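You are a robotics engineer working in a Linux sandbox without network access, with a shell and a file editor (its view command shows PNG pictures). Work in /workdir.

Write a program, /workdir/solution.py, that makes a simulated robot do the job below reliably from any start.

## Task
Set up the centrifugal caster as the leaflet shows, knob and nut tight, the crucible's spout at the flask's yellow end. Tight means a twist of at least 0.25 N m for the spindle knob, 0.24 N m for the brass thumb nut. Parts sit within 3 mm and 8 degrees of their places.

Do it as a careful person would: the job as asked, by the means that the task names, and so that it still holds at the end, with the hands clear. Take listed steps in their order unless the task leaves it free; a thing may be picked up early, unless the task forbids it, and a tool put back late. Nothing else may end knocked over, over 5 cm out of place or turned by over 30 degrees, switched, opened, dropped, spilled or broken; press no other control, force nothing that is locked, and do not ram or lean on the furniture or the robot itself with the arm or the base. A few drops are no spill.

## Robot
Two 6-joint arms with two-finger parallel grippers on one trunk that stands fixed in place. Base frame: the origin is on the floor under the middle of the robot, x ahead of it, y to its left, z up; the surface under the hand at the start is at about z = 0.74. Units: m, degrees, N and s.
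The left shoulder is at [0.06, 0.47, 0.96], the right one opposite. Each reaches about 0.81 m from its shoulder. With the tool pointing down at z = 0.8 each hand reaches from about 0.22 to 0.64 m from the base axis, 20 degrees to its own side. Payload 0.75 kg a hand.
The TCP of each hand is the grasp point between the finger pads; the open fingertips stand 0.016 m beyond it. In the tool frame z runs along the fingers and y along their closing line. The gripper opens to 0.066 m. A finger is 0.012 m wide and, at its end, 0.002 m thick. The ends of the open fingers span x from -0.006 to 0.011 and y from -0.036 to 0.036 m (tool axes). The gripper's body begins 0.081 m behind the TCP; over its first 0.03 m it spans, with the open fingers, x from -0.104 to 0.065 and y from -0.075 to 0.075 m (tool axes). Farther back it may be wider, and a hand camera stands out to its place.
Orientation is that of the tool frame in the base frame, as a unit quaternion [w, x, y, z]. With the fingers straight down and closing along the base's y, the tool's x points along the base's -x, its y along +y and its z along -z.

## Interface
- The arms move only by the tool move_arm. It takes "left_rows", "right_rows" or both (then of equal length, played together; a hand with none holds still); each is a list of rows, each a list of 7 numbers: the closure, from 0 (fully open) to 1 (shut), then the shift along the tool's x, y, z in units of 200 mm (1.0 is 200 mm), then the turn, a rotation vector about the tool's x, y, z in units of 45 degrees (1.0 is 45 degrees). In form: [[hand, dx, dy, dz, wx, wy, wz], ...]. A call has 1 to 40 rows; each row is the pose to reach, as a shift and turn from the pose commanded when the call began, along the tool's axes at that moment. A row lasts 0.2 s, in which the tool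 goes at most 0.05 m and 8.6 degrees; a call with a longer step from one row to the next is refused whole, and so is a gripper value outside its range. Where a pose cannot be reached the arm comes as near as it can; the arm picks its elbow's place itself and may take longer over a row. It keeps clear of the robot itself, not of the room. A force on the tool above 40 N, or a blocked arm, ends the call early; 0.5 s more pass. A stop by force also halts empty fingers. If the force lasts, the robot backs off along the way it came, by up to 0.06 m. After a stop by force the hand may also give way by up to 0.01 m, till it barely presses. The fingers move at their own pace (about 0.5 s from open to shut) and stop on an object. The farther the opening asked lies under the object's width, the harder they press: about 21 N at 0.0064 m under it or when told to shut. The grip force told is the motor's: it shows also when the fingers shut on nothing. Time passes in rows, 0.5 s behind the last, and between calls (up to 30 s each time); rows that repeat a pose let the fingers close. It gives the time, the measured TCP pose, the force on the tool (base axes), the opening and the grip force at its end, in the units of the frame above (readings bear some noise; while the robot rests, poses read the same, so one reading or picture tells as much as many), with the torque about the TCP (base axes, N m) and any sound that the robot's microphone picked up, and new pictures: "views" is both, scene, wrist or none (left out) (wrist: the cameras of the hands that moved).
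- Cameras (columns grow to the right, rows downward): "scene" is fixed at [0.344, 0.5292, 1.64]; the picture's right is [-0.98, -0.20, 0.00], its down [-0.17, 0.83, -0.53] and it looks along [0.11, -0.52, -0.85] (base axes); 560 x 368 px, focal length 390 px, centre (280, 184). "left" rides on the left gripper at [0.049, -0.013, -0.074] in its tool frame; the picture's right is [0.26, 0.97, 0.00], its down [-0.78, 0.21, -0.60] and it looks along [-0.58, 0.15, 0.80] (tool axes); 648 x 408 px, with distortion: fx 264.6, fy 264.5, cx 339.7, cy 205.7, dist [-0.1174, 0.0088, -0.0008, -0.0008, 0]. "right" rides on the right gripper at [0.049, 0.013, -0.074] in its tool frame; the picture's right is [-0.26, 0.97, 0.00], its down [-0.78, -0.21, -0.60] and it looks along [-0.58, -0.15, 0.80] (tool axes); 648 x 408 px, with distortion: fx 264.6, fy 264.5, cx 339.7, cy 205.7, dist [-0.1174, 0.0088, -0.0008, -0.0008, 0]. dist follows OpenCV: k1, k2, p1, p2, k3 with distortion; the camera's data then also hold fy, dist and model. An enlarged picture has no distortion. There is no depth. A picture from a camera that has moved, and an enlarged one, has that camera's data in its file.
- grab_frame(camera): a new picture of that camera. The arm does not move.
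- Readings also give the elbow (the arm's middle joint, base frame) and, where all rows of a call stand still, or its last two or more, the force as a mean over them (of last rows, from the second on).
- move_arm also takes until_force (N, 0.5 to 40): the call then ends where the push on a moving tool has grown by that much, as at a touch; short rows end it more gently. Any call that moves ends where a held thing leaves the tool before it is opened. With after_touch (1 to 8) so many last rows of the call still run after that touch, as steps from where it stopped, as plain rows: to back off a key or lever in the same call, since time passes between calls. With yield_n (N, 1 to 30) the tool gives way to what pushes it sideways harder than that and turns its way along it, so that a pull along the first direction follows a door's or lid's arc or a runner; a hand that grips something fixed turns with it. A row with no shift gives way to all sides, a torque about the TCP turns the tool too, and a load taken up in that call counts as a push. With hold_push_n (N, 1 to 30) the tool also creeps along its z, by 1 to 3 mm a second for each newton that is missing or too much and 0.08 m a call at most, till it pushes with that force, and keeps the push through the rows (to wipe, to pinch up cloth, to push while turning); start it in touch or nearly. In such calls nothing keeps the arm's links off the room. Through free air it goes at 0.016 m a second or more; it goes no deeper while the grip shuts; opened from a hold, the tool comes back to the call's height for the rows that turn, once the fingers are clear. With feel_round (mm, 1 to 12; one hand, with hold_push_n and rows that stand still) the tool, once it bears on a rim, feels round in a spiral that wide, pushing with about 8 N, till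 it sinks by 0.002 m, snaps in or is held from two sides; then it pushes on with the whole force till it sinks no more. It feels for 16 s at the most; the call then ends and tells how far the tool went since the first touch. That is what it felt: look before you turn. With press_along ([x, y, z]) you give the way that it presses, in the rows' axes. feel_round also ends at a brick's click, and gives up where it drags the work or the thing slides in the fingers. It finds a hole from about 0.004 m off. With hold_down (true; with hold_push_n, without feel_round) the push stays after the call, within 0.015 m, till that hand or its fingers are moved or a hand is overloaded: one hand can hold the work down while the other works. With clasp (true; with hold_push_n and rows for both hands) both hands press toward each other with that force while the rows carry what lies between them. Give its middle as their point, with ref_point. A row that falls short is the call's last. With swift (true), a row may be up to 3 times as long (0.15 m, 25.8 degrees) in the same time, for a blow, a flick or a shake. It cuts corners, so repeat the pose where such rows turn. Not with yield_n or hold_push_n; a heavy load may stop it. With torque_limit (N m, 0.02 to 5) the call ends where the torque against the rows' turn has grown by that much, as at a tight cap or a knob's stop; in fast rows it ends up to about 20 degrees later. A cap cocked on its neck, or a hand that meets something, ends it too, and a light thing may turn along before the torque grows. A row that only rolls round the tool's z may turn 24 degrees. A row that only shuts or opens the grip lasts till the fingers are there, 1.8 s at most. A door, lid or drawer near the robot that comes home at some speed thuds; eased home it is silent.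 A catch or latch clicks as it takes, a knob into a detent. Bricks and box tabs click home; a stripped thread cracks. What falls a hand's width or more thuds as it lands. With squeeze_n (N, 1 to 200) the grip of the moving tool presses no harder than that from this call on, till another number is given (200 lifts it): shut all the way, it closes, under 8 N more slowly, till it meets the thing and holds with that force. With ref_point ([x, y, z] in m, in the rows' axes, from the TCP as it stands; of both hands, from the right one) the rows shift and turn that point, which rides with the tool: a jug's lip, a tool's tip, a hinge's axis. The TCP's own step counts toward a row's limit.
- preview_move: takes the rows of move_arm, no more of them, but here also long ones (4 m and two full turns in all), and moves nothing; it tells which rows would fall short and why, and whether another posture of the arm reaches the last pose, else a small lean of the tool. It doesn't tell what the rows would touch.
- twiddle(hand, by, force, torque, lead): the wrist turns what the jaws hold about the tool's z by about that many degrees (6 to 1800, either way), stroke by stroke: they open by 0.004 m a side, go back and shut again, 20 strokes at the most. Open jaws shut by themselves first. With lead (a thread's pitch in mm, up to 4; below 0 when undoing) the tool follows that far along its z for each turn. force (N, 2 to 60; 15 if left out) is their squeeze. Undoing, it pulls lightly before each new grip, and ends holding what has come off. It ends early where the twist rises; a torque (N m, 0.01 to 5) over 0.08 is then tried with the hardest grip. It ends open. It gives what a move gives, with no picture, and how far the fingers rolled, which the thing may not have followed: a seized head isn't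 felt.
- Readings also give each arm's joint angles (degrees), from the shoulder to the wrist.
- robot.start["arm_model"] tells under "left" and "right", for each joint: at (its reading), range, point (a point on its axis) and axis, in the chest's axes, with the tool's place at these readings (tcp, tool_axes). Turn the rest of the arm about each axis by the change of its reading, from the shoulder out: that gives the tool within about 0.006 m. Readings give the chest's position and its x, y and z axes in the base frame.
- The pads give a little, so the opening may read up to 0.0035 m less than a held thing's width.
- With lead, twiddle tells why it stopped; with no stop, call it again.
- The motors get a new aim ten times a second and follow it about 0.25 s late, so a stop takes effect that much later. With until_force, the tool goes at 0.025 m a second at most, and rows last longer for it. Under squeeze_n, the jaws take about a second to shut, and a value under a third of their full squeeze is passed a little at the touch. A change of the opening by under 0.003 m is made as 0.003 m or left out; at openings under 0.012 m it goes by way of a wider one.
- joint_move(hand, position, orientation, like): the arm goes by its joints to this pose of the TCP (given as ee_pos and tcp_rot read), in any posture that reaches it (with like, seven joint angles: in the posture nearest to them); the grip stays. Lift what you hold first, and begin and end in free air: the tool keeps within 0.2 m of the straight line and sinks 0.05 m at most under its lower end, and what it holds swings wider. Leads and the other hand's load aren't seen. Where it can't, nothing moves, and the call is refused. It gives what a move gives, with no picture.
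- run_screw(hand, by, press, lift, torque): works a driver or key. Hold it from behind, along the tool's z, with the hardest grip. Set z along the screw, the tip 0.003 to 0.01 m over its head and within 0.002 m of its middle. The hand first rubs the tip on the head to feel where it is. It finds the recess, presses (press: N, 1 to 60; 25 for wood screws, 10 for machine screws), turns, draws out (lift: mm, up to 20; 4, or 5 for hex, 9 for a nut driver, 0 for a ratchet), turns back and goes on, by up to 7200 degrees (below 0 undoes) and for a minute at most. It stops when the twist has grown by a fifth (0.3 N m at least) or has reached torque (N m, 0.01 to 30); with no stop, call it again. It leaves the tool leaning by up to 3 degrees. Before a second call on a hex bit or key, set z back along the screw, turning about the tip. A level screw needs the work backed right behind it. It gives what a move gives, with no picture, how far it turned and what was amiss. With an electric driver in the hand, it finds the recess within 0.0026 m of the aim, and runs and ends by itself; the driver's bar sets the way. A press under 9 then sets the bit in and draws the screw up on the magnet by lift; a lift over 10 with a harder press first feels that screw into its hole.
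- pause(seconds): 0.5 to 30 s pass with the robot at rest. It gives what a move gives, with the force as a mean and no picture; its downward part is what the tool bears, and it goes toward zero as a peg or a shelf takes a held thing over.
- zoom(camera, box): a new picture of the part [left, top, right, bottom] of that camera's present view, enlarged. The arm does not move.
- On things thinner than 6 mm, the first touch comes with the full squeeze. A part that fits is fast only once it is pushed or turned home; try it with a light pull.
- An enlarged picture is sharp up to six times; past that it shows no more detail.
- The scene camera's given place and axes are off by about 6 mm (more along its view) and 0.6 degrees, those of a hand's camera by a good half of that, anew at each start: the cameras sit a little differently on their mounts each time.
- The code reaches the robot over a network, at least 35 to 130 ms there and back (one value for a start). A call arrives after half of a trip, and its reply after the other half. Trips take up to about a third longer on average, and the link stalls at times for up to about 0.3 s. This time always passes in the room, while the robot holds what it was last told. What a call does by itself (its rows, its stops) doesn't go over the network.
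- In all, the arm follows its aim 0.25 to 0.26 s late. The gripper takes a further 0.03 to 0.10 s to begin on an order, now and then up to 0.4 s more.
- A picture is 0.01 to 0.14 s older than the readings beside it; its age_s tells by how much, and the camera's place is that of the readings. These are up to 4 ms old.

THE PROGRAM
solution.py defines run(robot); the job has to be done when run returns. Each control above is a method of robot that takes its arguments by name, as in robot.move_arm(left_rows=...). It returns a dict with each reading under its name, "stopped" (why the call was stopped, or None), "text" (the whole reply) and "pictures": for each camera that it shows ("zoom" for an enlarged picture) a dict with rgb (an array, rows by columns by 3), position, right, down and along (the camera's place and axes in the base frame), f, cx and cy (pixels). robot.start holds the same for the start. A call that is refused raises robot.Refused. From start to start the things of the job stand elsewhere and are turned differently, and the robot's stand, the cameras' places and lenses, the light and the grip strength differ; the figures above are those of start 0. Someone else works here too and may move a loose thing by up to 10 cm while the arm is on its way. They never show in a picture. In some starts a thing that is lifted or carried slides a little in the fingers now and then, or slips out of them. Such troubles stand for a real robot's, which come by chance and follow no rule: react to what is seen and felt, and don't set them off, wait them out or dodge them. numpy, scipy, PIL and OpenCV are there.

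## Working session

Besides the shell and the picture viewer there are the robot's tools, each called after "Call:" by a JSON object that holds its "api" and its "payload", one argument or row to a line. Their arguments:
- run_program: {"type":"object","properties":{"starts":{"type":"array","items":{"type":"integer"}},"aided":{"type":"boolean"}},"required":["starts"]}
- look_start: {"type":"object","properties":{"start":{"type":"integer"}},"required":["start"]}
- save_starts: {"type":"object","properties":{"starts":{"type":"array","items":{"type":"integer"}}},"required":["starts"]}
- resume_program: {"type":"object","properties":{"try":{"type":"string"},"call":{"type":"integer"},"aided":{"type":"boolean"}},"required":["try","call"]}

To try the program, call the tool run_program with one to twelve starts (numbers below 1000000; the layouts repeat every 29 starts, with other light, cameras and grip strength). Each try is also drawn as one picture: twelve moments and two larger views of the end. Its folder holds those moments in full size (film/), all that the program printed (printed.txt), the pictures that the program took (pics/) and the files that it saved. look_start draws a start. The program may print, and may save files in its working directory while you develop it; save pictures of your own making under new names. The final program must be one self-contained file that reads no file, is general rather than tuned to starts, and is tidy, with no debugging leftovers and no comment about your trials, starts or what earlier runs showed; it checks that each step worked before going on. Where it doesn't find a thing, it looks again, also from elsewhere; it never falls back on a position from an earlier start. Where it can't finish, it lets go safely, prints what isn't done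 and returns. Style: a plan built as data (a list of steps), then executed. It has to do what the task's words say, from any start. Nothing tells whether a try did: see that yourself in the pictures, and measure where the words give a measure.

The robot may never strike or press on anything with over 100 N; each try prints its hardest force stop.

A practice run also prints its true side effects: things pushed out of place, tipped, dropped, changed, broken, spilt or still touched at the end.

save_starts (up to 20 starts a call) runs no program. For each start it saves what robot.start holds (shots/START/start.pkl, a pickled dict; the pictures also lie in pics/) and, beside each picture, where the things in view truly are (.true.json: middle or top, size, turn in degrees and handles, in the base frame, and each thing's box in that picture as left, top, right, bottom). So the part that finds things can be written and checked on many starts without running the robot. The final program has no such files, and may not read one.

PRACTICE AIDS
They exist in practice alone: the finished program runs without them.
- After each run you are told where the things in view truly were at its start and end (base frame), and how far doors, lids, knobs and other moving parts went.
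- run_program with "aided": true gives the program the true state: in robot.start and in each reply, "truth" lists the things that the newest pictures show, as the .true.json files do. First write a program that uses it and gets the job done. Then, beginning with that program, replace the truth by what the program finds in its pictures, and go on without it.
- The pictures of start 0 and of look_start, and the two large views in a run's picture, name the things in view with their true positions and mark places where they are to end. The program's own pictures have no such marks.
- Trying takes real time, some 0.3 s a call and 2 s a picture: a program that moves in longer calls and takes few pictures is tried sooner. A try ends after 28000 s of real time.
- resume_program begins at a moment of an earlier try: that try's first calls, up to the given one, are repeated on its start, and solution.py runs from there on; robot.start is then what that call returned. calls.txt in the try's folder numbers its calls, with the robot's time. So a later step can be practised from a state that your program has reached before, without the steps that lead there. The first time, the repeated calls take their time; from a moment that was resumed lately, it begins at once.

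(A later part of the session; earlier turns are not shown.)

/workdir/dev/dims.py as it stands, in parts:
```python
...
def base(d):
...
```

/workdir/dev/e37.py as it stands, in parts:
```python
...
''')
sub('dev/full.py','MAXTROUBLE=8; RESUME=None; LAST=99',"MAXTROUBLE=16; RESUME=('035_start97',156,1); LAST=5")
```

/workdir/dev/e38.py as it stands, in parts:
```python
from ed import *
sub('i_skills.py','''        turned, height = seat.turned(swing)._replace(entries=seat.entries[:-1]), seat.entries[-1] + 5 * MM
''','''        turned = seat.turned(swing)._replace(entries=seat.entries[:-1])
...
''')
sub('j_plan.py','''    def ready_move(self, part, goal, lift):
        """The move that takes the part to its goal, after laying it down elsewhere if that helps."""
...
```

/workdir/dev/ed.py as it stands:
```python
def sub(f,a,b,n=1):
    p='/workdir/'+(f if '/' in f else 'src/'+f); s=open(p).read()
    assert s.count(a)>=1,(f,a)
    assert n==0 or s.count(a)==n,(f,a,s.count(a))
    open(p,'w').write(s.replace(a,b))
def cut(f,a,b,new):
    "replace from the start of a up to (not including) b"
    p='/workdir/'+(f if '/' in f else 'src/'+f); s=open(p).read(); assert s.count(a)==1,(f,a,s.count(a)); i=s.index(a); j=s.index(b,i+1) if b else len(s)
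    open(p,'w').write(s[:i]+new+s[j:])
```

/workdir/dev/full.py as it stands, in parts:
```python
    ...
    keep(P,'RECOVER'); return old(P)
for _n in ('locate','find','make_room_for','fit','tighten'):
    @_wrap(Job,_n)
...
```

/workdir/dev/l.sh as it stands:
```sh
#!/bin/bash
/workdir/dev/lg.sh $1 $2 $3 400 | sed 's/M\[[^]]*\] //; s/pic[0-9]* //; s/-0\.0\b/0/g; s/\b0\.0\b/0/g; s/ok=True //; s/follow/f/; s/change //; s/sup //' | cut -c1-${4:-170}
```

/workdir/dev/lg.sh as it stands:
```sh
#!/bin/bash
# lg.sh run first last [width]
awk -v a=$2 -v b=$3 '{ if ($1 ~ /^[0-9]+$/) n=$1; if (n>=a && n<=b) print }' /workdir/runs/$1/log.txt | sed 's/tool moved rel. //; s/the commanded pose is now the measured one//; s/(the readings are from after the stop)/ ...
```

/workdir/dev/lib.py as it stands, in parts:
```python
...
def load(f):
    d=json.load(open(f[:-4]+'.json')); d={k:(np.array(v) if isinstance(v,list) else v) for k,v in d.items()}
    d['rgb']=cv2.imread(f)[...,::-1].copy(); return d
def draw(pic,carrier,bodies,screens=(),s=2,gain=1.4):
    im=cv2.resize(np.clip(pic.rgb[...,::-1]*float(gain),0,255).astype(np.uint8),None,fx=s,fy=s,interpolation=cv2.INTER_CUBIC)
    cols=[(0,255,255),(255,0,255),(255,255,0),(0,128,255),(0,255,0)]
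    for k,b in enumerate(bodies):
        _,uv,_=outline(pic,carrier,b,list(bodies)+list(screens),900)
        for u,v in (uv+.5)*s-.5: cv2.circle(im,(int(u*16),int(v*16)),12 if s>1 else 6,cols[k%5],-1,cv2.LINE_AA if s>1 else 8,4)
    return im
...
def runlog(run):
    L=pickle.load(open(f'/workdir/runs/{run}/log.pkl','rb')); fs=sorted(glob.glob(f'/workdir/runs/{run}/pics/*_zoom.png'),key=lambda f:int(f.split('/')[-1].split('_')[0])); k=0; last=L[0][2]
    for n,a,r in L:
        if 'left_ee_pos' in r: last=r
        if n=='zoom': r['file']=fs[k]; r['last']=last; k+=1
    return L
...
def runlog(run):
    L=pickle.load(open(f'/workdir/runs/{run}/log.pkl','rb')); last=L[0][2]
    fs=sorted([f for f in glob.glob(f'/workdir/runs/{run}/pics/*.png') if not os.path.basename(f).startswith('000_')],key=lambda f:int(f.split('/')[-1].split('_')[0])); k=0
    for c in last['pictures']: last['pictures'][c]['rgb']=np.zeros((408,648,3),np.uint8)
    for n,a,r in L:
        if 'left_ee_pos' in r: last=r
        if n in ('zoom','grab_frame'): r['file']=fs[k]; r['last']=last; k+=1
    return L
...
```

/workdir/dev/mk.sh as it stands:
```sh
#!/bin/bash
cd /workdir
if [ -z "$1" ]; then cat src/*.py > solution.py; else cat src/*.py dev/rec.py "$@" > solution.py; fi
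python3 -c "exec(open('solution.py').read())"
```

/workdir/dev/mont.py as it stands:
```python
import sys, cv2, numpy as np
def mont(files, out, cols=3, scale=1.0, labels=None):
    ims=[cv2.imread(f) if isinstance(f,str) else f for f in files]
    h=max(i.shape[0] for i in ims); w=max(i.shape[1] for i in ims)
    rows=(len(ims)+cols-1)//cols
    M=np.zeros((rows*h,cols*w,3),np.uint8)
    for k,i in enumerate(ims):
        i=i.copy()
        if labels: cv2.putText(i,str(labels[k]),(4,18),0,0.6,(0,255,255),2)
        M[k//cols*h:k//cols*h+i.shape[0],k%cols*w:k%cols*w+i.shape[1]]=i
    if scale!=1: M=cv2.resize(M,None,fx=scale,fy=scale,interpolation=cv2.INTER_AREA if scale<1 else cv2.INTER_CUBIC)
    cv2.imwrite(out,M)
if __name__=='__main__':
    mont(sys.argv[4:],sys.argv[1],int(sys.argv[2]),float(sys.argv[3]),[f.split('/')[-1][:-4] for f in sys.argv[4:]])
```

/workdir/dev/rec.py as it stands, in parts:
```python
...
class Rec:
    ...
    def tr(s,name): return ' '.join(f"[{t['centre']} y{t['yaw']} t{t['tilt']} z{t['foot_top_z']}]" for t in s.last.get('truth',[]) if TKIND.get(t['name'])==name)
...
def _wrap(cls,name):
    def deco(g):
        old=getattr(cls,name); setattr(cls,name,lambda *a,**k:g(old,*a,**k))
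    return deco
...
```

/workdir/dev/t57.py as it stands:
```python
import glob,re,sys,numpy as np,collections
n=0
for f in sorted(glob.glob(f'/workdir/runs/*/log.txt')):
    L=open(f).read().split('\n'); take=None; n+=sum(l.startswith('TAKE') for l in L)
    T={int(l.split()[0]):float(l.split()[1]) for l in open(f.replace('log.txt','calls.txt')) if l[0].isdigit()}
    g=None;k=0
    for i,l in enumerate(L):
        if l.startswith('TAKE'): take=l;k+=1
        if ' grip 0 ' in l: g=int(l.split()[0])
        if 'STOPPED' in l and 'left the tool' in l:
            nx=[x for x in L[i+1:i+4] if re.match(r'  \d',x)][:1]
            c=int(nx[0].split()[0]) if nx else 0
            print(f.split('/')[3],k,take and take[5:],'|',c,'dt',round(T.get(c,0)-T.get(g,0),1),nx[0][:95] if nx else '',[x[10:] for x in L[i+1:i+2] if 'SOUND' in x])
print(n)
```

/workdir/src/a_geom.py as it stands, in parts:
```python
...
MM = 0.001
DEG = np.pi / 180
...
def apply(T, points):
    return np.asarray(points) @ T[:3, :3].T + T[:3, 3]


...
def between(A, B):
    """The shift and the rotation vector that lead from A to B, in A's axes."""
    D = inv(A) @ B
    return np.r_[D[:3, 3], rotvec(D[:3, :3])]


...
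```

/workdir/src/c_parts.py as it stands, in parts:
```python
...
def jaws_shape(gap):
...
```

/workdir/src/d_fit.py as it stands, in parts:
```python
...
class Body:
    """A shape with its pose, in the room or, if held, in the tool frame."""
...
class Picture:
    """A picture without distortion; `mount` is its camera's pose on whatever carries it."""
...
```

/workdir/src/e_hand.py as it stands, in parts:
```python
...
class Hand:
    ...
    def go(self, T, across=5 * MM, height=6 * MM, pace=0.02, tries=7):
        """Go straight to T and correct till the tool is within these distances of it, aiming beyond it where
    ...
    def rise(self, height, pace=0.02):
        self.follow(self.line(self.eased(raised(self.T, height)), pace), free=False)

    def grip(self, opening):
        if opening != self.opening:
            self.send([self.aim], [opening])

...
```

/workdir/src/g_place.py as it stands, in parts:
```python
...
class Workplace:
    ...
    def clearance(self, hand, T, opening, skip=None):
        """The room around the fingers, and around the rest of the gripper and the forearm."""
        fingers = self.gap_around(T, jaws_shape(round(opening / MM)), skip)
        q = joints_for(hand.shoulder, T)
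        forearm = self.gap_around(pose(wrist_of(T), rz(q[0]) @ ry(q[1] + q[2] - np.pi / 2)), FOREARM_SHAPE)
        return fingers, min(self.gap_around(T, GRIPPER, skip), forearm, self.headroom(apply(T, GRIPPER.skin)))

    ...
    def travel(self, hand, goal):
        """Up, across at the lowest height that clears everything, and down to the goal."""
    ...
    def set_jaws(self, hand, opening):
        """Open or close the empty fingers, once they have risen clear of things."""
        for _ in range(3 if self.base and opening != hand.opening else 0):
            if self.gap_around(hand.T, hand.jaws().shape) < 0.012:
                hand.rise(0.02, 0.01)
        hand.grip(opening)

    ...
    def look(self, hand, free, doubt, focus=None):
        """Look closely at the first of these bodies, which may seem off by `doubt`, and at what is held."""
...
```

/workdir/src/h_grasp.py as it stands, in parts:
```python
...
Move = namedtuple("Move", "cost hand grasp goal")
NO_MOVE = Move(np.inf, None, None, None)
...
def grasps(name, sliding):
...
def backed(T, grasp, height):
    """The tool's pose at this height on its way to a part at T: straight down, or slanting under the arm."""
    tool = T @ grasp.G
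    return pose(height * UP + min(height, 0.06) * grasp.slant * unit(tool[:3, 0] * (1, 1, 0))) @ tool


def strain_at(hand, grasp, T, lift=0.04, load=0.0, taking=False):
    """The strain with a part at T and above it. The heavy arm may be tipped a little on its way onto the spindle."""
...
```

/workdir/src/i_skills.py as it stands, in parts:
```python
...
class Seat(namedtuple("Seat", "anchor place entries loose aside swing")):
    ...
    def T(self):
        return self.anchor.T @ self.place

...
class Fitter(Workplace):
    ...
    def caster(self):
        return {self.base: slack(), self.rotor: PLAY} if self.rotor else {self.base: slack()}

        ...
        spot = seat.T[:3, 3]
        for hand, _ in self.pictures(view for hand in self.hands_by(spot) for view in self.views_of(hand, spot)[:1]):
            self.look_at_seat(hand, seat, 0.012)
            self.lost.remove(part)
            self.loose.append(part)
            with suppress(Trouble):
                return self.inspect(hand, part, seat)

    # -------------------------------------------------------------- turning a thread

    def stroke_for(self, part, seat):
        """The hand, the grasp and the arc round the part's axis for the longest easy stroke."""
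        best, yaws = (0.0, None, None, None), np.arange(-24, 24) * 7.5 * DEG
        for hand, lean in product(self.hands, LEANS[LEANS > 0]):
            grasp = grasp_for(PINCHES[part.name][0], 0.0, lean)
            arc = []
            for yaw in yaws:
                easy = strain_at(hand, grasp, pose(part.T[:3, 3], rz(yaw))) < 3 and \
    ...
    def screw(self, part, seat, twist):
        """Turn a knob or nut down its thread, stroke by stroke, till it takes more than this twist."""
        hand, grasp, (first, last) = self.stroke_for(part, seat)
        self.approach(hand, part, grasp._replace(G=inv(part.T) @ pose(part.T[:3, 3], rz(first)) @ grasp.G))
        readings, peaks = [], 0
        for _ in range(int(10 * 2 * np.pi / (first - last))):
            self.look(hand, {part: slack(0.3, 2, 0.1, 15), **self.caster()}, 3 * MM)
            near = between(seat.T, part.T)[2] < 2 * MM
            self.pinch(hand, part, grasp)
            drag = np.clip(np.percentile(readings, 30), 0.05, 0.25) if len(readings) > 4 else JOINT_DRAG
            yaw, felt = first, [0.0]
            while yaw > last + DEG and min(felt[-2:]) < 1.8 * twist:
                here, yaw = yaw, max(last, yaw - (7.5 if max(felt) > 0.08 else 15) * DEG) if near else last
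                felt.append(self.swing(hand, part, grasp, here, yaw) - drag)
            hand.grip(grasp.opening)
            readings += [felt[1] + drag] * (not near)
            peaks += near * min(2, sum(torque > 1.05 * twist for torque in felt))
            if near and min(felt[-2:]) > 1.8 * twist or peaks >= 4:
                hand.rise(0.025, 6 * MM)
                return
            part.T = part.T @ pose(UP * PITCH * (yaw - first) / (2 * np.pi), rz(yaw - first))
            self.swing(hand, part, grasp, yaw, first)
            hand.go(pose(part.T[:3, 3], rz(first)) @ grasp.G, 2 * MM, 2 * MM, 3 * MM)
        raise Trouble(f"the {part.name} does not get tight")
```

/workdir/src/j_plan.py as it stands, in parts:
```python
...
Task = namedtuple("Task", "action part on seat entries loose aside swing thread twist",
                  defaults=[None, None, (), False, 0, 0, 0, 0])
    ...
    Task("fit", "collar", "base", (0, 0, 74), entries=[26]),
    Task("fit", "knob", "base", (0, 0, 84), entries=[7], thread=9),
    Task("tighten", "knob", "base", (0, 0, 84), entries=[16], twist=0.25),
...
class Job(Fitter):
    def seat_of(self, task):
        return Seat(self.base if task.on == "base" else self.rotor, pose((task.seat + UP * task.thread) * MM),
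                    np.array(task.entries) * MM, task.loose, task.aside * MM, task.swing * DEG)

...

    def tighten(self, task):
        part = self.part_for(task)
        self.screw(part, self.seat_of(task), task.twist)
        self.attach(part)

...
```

```bash
cd /workdir && cat > dev/e39.py <<'EOF'
from ed import *
sub('i_skills.py','''max(last, yaw - (7.5 if max(felt) > 0.08 else 15) * DEG) if near else last''','''max(last, yaw - (4 if peaks or max(felt) > 0.08 else 15) * DEG) if near else last''')
sub('i_skills.py','or peaks >= 4:','or peaks >= 6:')
sub('i_skills.py','''    # -------------------------------------------------------------- turning a thread
''','''    def nudge_arm(self, goal):
        """Turn the arm to the middle of its play on the drive pin, by shutting the fingers on its rod."""
        across = [grasp for grasp in grasps("arm", True) if grasp.G[0, 3] < -0.1 and abs(grasp.G[1, 1]) > 0.9]
        cost, hand, grasp = min(((grasp.cost + strain_at(hand, grasp, goal), hand, grasp)
                                 for hand, grasp in product(self.hands, across)
                                 if min(self.clearance(hand, goal @ grasp.G, grasp.opening)) > 5 * MM),
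                                key=itemgetter(0), default=NO_MOVE[:3])
        if cost == np.inf:
            return
        self.set_jaws(hand, grasp.opening)
        self.travel(hand, backed(goal, grasp, 0.06))
        for doubt in (12, 2, 2, 2):
            if not self.look(hand, self.caster(), doubt * MM) or abs(between(goal, self.rotor.T)[5]) < 0.45 * DEG:
                break
            hand.go(goal @ grasp.G, 3 * MM, 6 * MM, 8 * MM)
            self.look(hand, self.caster(), 4 * MM)
            hand.go(goal @ grasp.G, 0.7 * MM, 6 * MM)
            hand.grip(0.0)
            hand.grip(grasp.opening)
        hand.rise(0.03, 0.01)

    # -------------------------------------------------------------- turning a thread
''')
sub('j_plan.py','''    Task("fit", "knob",''','''    Task("square", "arm", "base", (0, 0, 62)),
    Task("fit", "knob",''')
sub('j_plan.py','''    def tighten(self, task):''','''    def square(self, task):
        self.nudge_arm(self.seat_of(task).T)

    def tighten(self, task):''')
sub('dev/full.py',"'fit','tighten')","'fit','square','tighten')")
EOF
cd dev && python3 e39.py && cd .. && cat > dev/x_sq.py <<'EOF'
@_wrap(Workplace,'look')
def _(old,P,h,*a,**k):
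    ok=old(P,h,*a,**k)
    if P.rotor: print('  YAW %.2f'%(between(P.base.T,P.rotor.T)[5]/DEG),ok,'sup %.2f/%d %.2f/%d'%(P.base.support,P.base.seen,P.rotor.support,P.rotor.seen),R.tr('arm'),'lean %.0f'%(np.arccos(-h.T[2,2])/DEG),file=R.out)
    return ok
LAST=6
EOF
for s in 126 106 85; do grep "DONE fit collar" runs/038_start$s/log.txt; done; (cat dev/x_sq.py; echo "RESUME=('038_start126',$(grep 'DONE fit collar' runs/038_start126/log.txt | awk '{print $6}'))") > dev/x.py; dev/mk.sh dev/full.py dev/x.py
```

```text
== DONE fit collar: call 177 t=295.7
== DONE fit collar: call 174 t=344.3
== DONE fit collar: call 162 t=285.1
```

```bash
cd /workdir && (cat dev/x_sq.py; echo "RESUME=('038_start126',177)") > dev/x.py; dev/mk.sh dev/full.py dev/x.py
```

```text
(no output)
```

Call:
{"api": "resume_program", "payload": {
  "try": "038_start126",
  "call": 177,
  "aided": true
}}

```text
start 126: the program ran to its end; ended at 335 s after 32 calls; force stops 0; side effects: none; picture: runs/040_start126/film.png
truly, at the start (base frame, m): caster arm middle [0.506, -0.059, 0.773], turned 172.0 degrees; spindle collar middle [0.41, 0.105, 0.745], turned 72.0 degrees; large counterweight middle [0.387, 0.207, 0.746], turned -103.0 degrees; large counterweight middle [0.627, 0.355, 0.746], turned 32.0 degrees; small counterweight middle [0.642, 0.212, 0.746], turned -53.0 degrees; crucible carriage middle [0.669, -0.221, 0.748], turned 143.0 degrees; crucible middle [0.447, -0.271, 0.758], turned 85.0 degrees; flask cradle middle [0.392, -0.181, 0.752], turned 30.0 degrees; plaster flask middle [0.565, -0.225, 0.771], turned -70.0 degrees; spindle knob middle [0.553, 0.2, 0.75], turned -77.0 degrees; brass thumb nut middle [0.392, 0.328, 0.747], turned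 77.0 degrees; flask rest middle [0.565, -0.224, 0.746], turned -70.0 degrees; pink wax ring middle [0.45, -0.415, 0.765], turned 0.0 degrees; pink wax ring middle [0.5, -0.415, 0.765], turned 0.0 degrees; green wax ring middle [0.45, -0.465, 0.764], turned 0.0 degrees; pink wax ring middle [0.55, -0.415, 0.765], turned 0.0 degrees
truly, at the end (base frame, m): caster arm middle [0.605, 0.039, 0.835], turned -90.0 degrees; spindle collar middle [0.606, 0.055, 0.819], turned -30.0 degrees; large counterweight middle [0.387, 0.207, 0.746], turned -103.0 degrees; large counterweight middle [0.627, 0.355, 0.746], turned 32.0 degrees; small counterweight middle [0.586, 0.28, 0.746], turned -65.0 degrees; crucible carriage middle [0.669, -0.221, 0.748], turned 143.0 degrees; crucible middle [0.447, -0.271, 0.758], turned 85.0 degrees; flask cradle middle [0.392, -0.181, 0.752], turned 30.0 degrees; plaster flask middle [0.565, -0.225, 0.771], turned -70.0 degrees; spindle knob middle [0.553, 0.2, 0.75], turned -77.0 degrees; brass thumb nut middle [0.392, 0.328, 0.747], turned 77.0 degrees; pink wax ring middle [0.45, -0.415, 0.765], turned 0.0 degrees; green wax ring middle [0.45, -0.465, 0.764], turned 0.0 degrees; pink wax ring middle [0.45, -0.515, 0.765], turned 0.0 degrees; pink wax ring middle [0.5, -0.415, 0.765], turned 0.0 degrees; blue wax ring middle [0.5, -0.465, 0.764], turned 0.0 degrees
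  YAW 1.12 True sup 0.65/448 0.77/500 [[0.605, 0.039, 0.835] y-89.0 t0 z[0.802, 0.868]] lean 36
  YAW 1.27 True sup 0.69/240 0.72/362 [[0.605, 0.039, 0.835] y-89.0 t0 z[0.802, 0.868]] lean 36
  YAW 1.37 True sup 0.73/221 0.53/376 [[0.606, 0.039, 0.835] y-90.0 t0 z[0.802, 0.868]] lean 36
  YAW 1.30 True sup 0.69/222 0.52/378 [[0.606, 0.039, 0.835] y-90.0 t0 z[0.802, 0.868]] lean 36
  YAW 0.93 True sup 0.68/237 0.53/357 [[0.605, 0.039, 0.835] y-90.0 t0 z[0.802, 0.868]] lean 36
  YAW 0.95 True sup 0.68/239 0.54/363 [[0.605, 0.039, 0.835] y-90.0 t0 z[0.802, 0.868]] lean 36
  YAW 0.92 True sup 0.70/240 0.54/358 [[0.605, 0.039, 0.835] y-90.0 t0 z[0.802, 0.868]] lean 36
  YAW 0.90 True sup 0.71/238 0.53/359 [[0.605, 0.039, 0.835] y-90.0 t0 z[0.802, 0.868]] lean 36
steps 6/17 calls 209 pics 8 t=335 real 45 cpu 3
```

```bash
cd /workdir && ls runs | tail -3 && dev/l.sh 040_start126 177 210 160 && cd dev && python3 - <<'EOF'
from lib import *
L=runlog('040_start126'); ims=[]
for n,a,r in L:
    if 'fits' in r:
        T,mount,bs,gap=r['fits'][-1]; pic=Picture(load(r['file']),mount); B=[Body(*b) for b in bs]
        ims.append(draw(pic,T,B,[Body('jaws',np.eye(4),True,jaws_shape(round(gap/MM,1)))],s=1,gain=1.5))
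cv2.imwrite('a.png',np.vstack([np.hstack([cv2.resize(i,(760,480)) for i in (ims[0],ims[-1])])]))
print([i.shape for i in ims])
EOF
```

```text
038_start97
039_start93
040_start126
  178 l grip 26 F(6.3 -5.1 -0.7) gap 26.1/0.1
  179 l f 15 to (600.2 173.0 899.2) miss (0.2 1.1 2.4)(-0.1 0 0) F(-0.2 1.4 -0.6) gap 26.1/0
  180 l base 0.65/448 (0.1 0.5 0.2)(0 -0.2 0.1)
  181 l f 8 to (600.2 173.0 839.2) miss (-1.0 0.5 -0.1)(0.1 0.2 -0.1) F(-1.8 1.6 -0.6) gap 26.1/0.1
  182 l base 0.69/240 (-0.3 0.3 -0.2)(0 0.2 0.1)
  183 l f 1 to (600.2 173.0 839.2) miss (-0.6 0.5 0)(0 0.1 0) F(7.0 -1.3 -0.2) gap 26.1/0
  184 l f 1 to (600.2 173.0 839.2) miss (-0.4 0.4 -0.5)(0 0 0) F(7.3 -2.4 0.1) gap 26.1/0
  185 l grip 0 F(6.4 -2.5 0.3) gap 6.9/33.2
  186 l grip 26 F(5.4 -1.9 -0.3) gap 26.1/0.1
  187 l base 0.73/221 (0.2 0.2 -0.2)(0 0.1 0.1)
  188 l base 0.69/222 (0 0 0)(0 0 0)
  189 l f 1 to (600.2 173.0 839.2) miss (0.6 0.3 0.7)(0 -0.1 0) F(6.7 -1.2 -0.8) gap 26.1/0.1
  190 l grip 0 F(11.3 -2.1 2.0) gap 6.9/33.6
  191 l grip 26 F(9.0 -2.7 -0.5) gap 26.1/0
  192 l base 0.68/237 (0 0.1 0.1)(0 0 0)
  193 l base 0.68/239 (0 -0.1 0)(0 0 0)
  194 l f 1 to (600.2 173.0 839.2) miss (-2.3 1.5 -5.2)(0.2 0.4 0) F(10.9 -3.5 -1.9) gap 26.1/0
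  195 l f 1 to (600.2 173.0 839.2) miss (-0.8 0.6 -0.1)(0 0.2 0) F(-6.1 2.5 -2.0) gap 26.1/0
  196 l f 1 to (600.2 173.0 839.3) miss (0.6 0.8 0.5)(0.2 -0.1 0.2) F(-7.5 2.5 -0.9) gap 26.1/0.2
  197 l grip 0 F(4.2 -0.1 -0.1) gap 6.9/32.5
  198 l grip 26 F(3.7 -0.3 -0.4) gap 26.1/0.1
  199 l base 0.70/240 (-0.1 -0.1 0.2)(0 0 0)
  200 l base 0.71/238 (0 0 0.1)(0 0 0)
  201 l f 1 to (600.2 173.0 839.2) miss (0.1 0.6 -0.3)(0.2 0 0.2) F(-7.1 2.0 -1.2) gap 26.1/0
  202 l grip 0 F(4.1 -0.7 0.6) gap 6.9/33.0
  203 l grip 26 F(3.6 -1.1 -0.3) gap 26.1/0.1
  204 l f 4 to (600.4 173.4 869.1) miss (0.9 -0.5 2.7)(0 -0.4 0) F(6.4 -2.0 -0.7) gap 26.1/0
== DONE square arm: call 204 t=322.9
== RECOVER: call 204 t=322.9
  205 l grip 38 F(-7.5 2.8 -1.0) gap 38.0/0.1
  206 l f 6 to (600.2 173.1 931.8) miss (0 -0.3 6.2)(-0.1 -0.4 0.2) F(-9.4 4.3 -1.2) gap 38.0/0.1
  207 r grip 66 F(1.7 0.7 2.2) gap 66.0/0
  208 l f 25 to (280.0 420.0 1060.0) miss (-1.2 -1.1 2.3)(-0.1 -0.2 0.1) F(-1.4 0.1 -0.4) gap 38.0/0.1
  209 r f 5 to (280.0 -420.0 1060.0) miss (-1.6 -0.6 0.7)(-0.1 0 0.1) F(0 -0.2 -0.7) gap 66.0/0
[(411, 648, 3), (411, 648, 3), (411, 648, 3), (411, 648, 3), (411, 648, 3), (411, 648, 3), (411, 648, 3), (411, 648, 3)]
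```

View /workdir/dev/a.png

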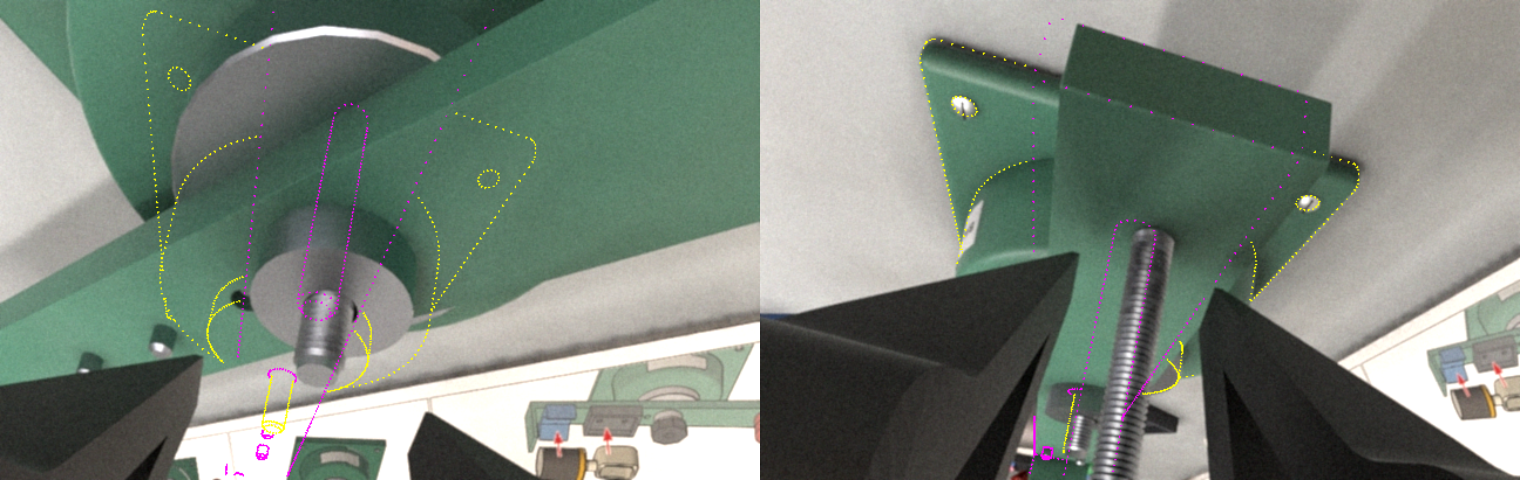

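```bash
cd /workdir && cat > dev/e40.py <<'EOF'
from ed import *
cut('i_skills.py','    def nudge_arm(self, goal):','\n    # -------------------------------------------------------------- turning a thread','''    def nudge_arm(self, goal):
        """Turn the arm to the middle of its play on the drive pin, by shutting the fingers on its rod."""
        def skew(doubt):
            focus = apply(self.base.T, self.base.shape.corners)
            seen = self.look(hand, {self.rotor: None, **self.caster()}, doubt, focus)
            return seen * abs(between(goal, self.rotor.T)[5])

        on_rod = [grasp for grasp in grasps("arm", True) if grasp.G[0, 3] < -0.1 and abs(grasp.G[1, 1]) > 0.9]
        options = [Move(grasp.cost + strain_at(hand, grasp, goal), hand, grasp, goal)
                   for hand, grasp in product(self.hands, on_rod)
                   if min(self.clearance(hand, goal @ grasp.G, grasp.opening)) > 5 * MM]
        cost, hand, grasp, _ = min(options, key=itemgetter(0), default=NO_MOVE)
        if cost == np.inf:
            return
        self.set_jaws(hand, grasp.opening)
        self.travel(hand, backed(goal, grasp, 0.06))
        for doubt in (12, 2, 2, 2):
            if skew(doubt * MM) < 0.45 * DEG:
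                break
            hand.go(goal @ grasp.G, 3 * MM, 6 * MM, 8 * MM)
            skew(4 * MM)
            hand.go(goal @ grasp.G, 0.7 * MM)
            hand.grip(0.0)
            hand.grip(grasp.opening)
            self.rotor.T = goal
        hand.rise(0.03, 0.01)
''')
EOF
cd dev && python3 e40.py && cd .. && dev/mk.sh dev/full.py dev/x.py
```

```text
(no output)
```

Call:
{"api": "resume_program", "payload": {
  "try": "038_start126",
  "call": 177,
  "aided": true
}}

```text
start 126: the program ran to its end; ended at 324 s after 17 calls; force stops 0; side effects: none; picture: runs/041_start126/film.png
truly, at the start (base frame, m): caster arm middle [0.506, -0.059, 0.773], turned 172.0 degrees; spindle collar middle [0.41, 0.105, 0.745], turned 72.0 degrees; large counterweight middle [0.387, 0.207, 0.746], turned -103.0 degrees; large counterweight middle [0.627, 0.355, 0.746], turned 32.0 degrees; small counterweight middle [0.642, 0.212, 0.746], turned -53.0 degrees; crucible carriage middle [0.669, -0.221, 0.748], turned 143.0 degrees; crucible middle [0.447, -0.271, 0.758], turned 85.0 degrees; flask cradle middle [0.392, -0.181, 0.752], turned 30.0 degrees; plaster flask middle [0.565, -0.225, 0.771], turned -70.0 degrees; spindle knob middle [0.553, 0.2, 0.75], turned -77.0 degrees; brass thumb nut middle [0.392, 0.328, 0.747], turned 77.0 degrees; flask rest middle [0.565, -0.224, 0.746], turned -70.0 degrees; pink wax ring middle [0.45, -0.415, 0.765], turned 0.0 degrees; pink wax ring middle [0.5, -0.415, 0.765], turned 0.0 degrees; green wax ring middle [0.45, -0.465, 0.764], turned 0.0 degrees; pink wax ring middle [0.55, -0.415, 0.765], turned 0.0 degrees
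truly, at the end (base frame, m): caster arm middle [0.606, 0.039, 0.835], turned -90.0 degrees; spindle collar middle [0.606, 0.055, 0.819], turned -30.0 degrees; large counterweight middle [0.387, 0.207, 0.746], turned -103.0 degrees; large counterweight middle [0.627, 0.355, 0.746], turned 32.0 degrees; small counterweight middle [0.586, 0.28, 0.746], turned -65.0 degrees; crucible carriage middle [0.669, -0.221, 0.748], turned 143.0 degrees; crucible middle [0.447, -0.271, 0.758], turned 85.0 degrees; flask cradle middle [0.392, -0.181, 0.752], turned 30.0 degrees; plaster flask middle [0.565, -0.225, 0.771], turned -70.0 degrees; spindle knob middle [0.553, 0.2, 0.75], turned -77.0 degrees; brass thumb nut middle [0.392, 0.328, 0.747], turned 77.0 degrees; pink wax ring middle [0.45, -0.415, 0.765], turned 0.0 degrees; green wax ring middle [0.45, -0.465, 0.764], turned 0.0 degrees; pink wax ring middle [0.45, -0.515, 0.765], turned 0.0 degrees; pink wax ring middle [0.5, -0.415, 0.765], turned 0.0 degrees; blue wax ring middle [0.5, -0.465, 0.764], turned 0.0 degrees
  YAW 1.12 True sup 0.65/443 0.77/500 [[0.605, 0.039, 0.835] y-89.0 t0 z[0.802, 0.868]] lean 36
  YAW 1.24 True sup 0.68/241 0.67/359 [[0.605, 0.039, 0.835] y-89.0 t0 z[0.802, 0.868]] lean 36
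  YAW 0.29 True sup 0.64/243 0.70/383 [[0.606, 0.039, 0.835] y-90.0 t0 z[0.802, 0.868]] lean 36
steps 6/17 calls 194 pics 3 t=324 real 28 cpu 2
```

```bash
cd /workdir && dev/mk.sh dev/full.py && cp -r src bak/src_10 && cd dev && python3 t57.py 2>&1 | tail -25 | cut -c1-200
```

```text
028_start48 3 arm r cost 14.2 w40 lean 43 cant -8 slant 0 at (412.1 42.6 740.0) to (611.6 12.3 802.0) | 109 dt 28.3   109 l grip 62 F(-1.6 -1.0 -1.9) M[-0.04, -0.12, 0.0] gap 62.3/0.0 []
029_start68 6 arm l cost 13.4 w40 lean 43 cant 8 slant 0 at (461.0 136.5 739.9) to (597.0 46.8 802.0) | 178 dt 56.6   178 l grip 50 F(-4.2 2.5 1.1) M[-0.08, 0.08, -0.05] gap 50.0/0.2 []
029_start68 11 small weight l cost 1.8 w40 lean 24 cant -0 slant 0 at (601.2 248.4 740.0) to (599.8 166.6 838.4) | 504 dt 1.5   504 l follow 3 to (600.2 249.1 781.2) miss (0.1 -1.0 1.8)(-0.3 -0.1 -0.2
031_start46 5 arm l cost 5.2 w40 lean 40 cant 4 slant 0 at (321.0 173.3 740.1) to (571.5 75.2 802.0) | 130 dt 4.1   130 l follow 4 to (320.5 193.5 843.0) miss (1.4 -0.2 6.1)(-0.1 -0.4 0.0) F(-2.4 2.0 
031_start60 4 collar l cost 1.0 w32 lean 28 cant 0 slant 0 at (310.9 185.1 740.0) to (497.3 0.9 814.0) | 135 dt 6.3   135 l follow 20 to (493.7 4.8 887.9) miss (-67.8 95.2 -47.8)(0.2 -0.1 47.8) F(-0.2
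032_start46 1 large weight l cost 0.2 w52 lean 12 cant 0 slant 0 at (514.9 205.3 740.0) to (460.0 200.0 740.0) | 72 dt 3.4   72 l follow 1 to (515.3 203.0 777.6) miss (0.3 -0.1 -0.1)(-0.0 -0.1 -0.0) F
032_start46 4 cradle r cost 1.3 w40 lean 16 cant 0 slant 0 at (579.7 -75.7 740.0) to (500.0 -125.0 740.0) | 123 dt 1.9   123 r follow 3 to (569.2 -87.1 781.1) miss (-0.3 -0.7 -5.0)(-0.3 0.2 0.0) F(0.9
033_start64 10 small weight l cost 0.0 w40 lean 8 cant 0 slant 0 at (324.6 97.6 740.0) to (451.1 155.0 838.3) | 436 dt 3.8   436 l follow 4 to (325.9 96.5 836.8) miss (-1.1 1.9 0.3)(0.0 -0.0 -0.1) F(-
033_start72 4 arm r cost 3.1 w40 lean 28 cant -0 slant 0 at (321.5 81.5 739.9) to (509.5 -37.5 802.0) | 177 dt 46.1   177 r grip 50 F(-2.3 -2.6 -1.0) M[-0.05, -0.02, -0.04] gap 49.7/0.1 []
034_start69 12 nut l cost 0.5 w30 lean 20 cant 0 slant 0 at (468.0 239.1 740.0) to (564.0 110.6 856.7) | 539 dt 1.6   539 l follow 3 to (468.7 236.1 781.9) miss (0.8 -0.3 0.6)(-0.1 -0.2 -0.2) F(-1.8 0
034_start76 9 nut l cost 0.2 w30 lean -0 cant 0 slant 0 at (262.0 224.1 740.0) to (457.2 125.7 857.9) | 377 dt 2.2   377 l follow 3 to (264.2 216.9 780.1) miss (0.0 -0.1 -0.9)(0.1 -0.1 -0.0) F(1.5 -2.
034_start77 3 arm r cost 13.6 w40 lean 47 cant -8 slant 0 at (411.8 42.3 740.0) to (611.7 12.5 802.0) | 146 dt 106.3   146 r grip 50 F(6.0 4.3 -0.1) M[-0.06, 0.06, 0.18] gap 50.2/0.0 []
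034_start79 2 small weight l cost 0.4 w40 lean 16 cant 0 slant 0 at (504.3 38.9 740.0) to (460.0 100.0 740.0) | 85 dt 1.8   85 l follow 3 to (504.3 41.6 779.4) miss (0.3 -0.9 2.0)(-0.3 -0.1 -0.1) F(-3
035_start85 12 carriage r cost 3.8 w4 lean 36 cant -0 slant 0 at (520.3 -274.4 740.0) to (538.0 -18.0 813.9) | 649 dt 27.5   649 r follow 22 to (490.7 -271.2 827.3) miss (45.0 169.4 81.4)(59.8 -1.2 -1
035_start90 3 arm r cost 6.6 w40 lean 44 cant -4 slant 0 at (330.6 -1.1 740.0) to (545.0 -8.4 802.0) | 122 dt 57.0   122 l grip 66 F(-2.0 0.1 -1.5) M[-0.09, -0.1, -0.04] gap 66.0/0.0 []
035_start97 4 arm l cost 12.4 w40 lean 47 cant 8 slant 0 at (441.5 52.9 740.0) to (597.2 46.2 802.0) | 132 dt 32.5   132 l grip 50 F(3.0 -1.1 -0.2) M[0.01, 0.1, -0.11] gap 49.6/0.0 []
036_start97 2 arm l cost 12.7 w40 lean 47 cant 8 slant 0 at (597.0 45.4 801.5) to (597.2 46.2 802.0) | 350 dt 10.8   350 l follow 8 to (614.4 32.4 836.0) miss (3.4 -1.7 1.2)(0.3 -1.5 5.9) F(0.0 -0.3 0
037_start97 1 arm l cost 16.1 w40 lean 48 cant 4 slant 0 at (596.7 46.3 813.3) to (597.2 46.2 802.0) | 276 dt 48.1   276 l grip 50 F(4.4 -1.1 -0.6) M[0.04, -0.01, -0.03] gap 50.4/0.1 []
037_start97 2 arm l cost 19.6 w40 lean 48 cant 0 slant 0 at (597.4 45.5 802.0) to (597.2 46.2 802.0) | 383 dt 18.8   383 l follow 8 to (614.9 32.2 841.5) miss (5.4 -1.1 2.2)(-0.5 -0.9 4.6) F(1.0 -0.5 
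037_start97 3 arm l cost 12.2 w40 lean 47 cant 8 slant 0 at (596.9 46.7 802.6) to (597.2 46.2 802.0) | 487 dt 2.8   487 l follow 9 to (615.5 37.3 846.5) miss (3.1 -2.6 3.0)(-0.5 -1.4 -0.2) F(2.6 -2.9 
037_start97 4 arm l cost 12.7 w40 lean 47 cant 8 slant 0 at (597.3 45.5 801.5) to (597.2 46.2 802.0) | 589 dt 13.0   589 l follow 8 to (614.6 33.9 847.3) miss (4.6 -4.3 17.9)(-1.6 -2.0 -0.0) F(4.2 -3.
037_start97 5 arm l cost 12.5 w40 lean 47 cant 8 slant 0 at (597.5 45.4 801.1) to (597.2 46.2 802.0) | 710 dt 45.5   710 l grip 50 F(-9.2 4.3 1.1) M[-0.06, -0.1, 0.2] gap 49.8/0.0 []
038_start85 11 carriage r cost 3.7 w4 lean 36 cant -0 slant 0 at (541.0 -248.3 740.0) to (544.9 -13.9 813.9) | 646 dt 4.3   646 r follow 8 to (571.9 -251.6 924.3) miss (-0.9 0.1 -64.8)(-0.0 -0.0 -0.1)
038_start97 4 arm l cost 12.4 w40 lean 47 cant 8 slant 0 at (440.4 51.8 740.0) to (600.0 49.1 802.0) | 131 dt 38.8   131 l grip 50 F(1.0 -1.5 -0.3) M[0.06, -0.01, -0.05] gap 49.6/0.2 []
1251
```

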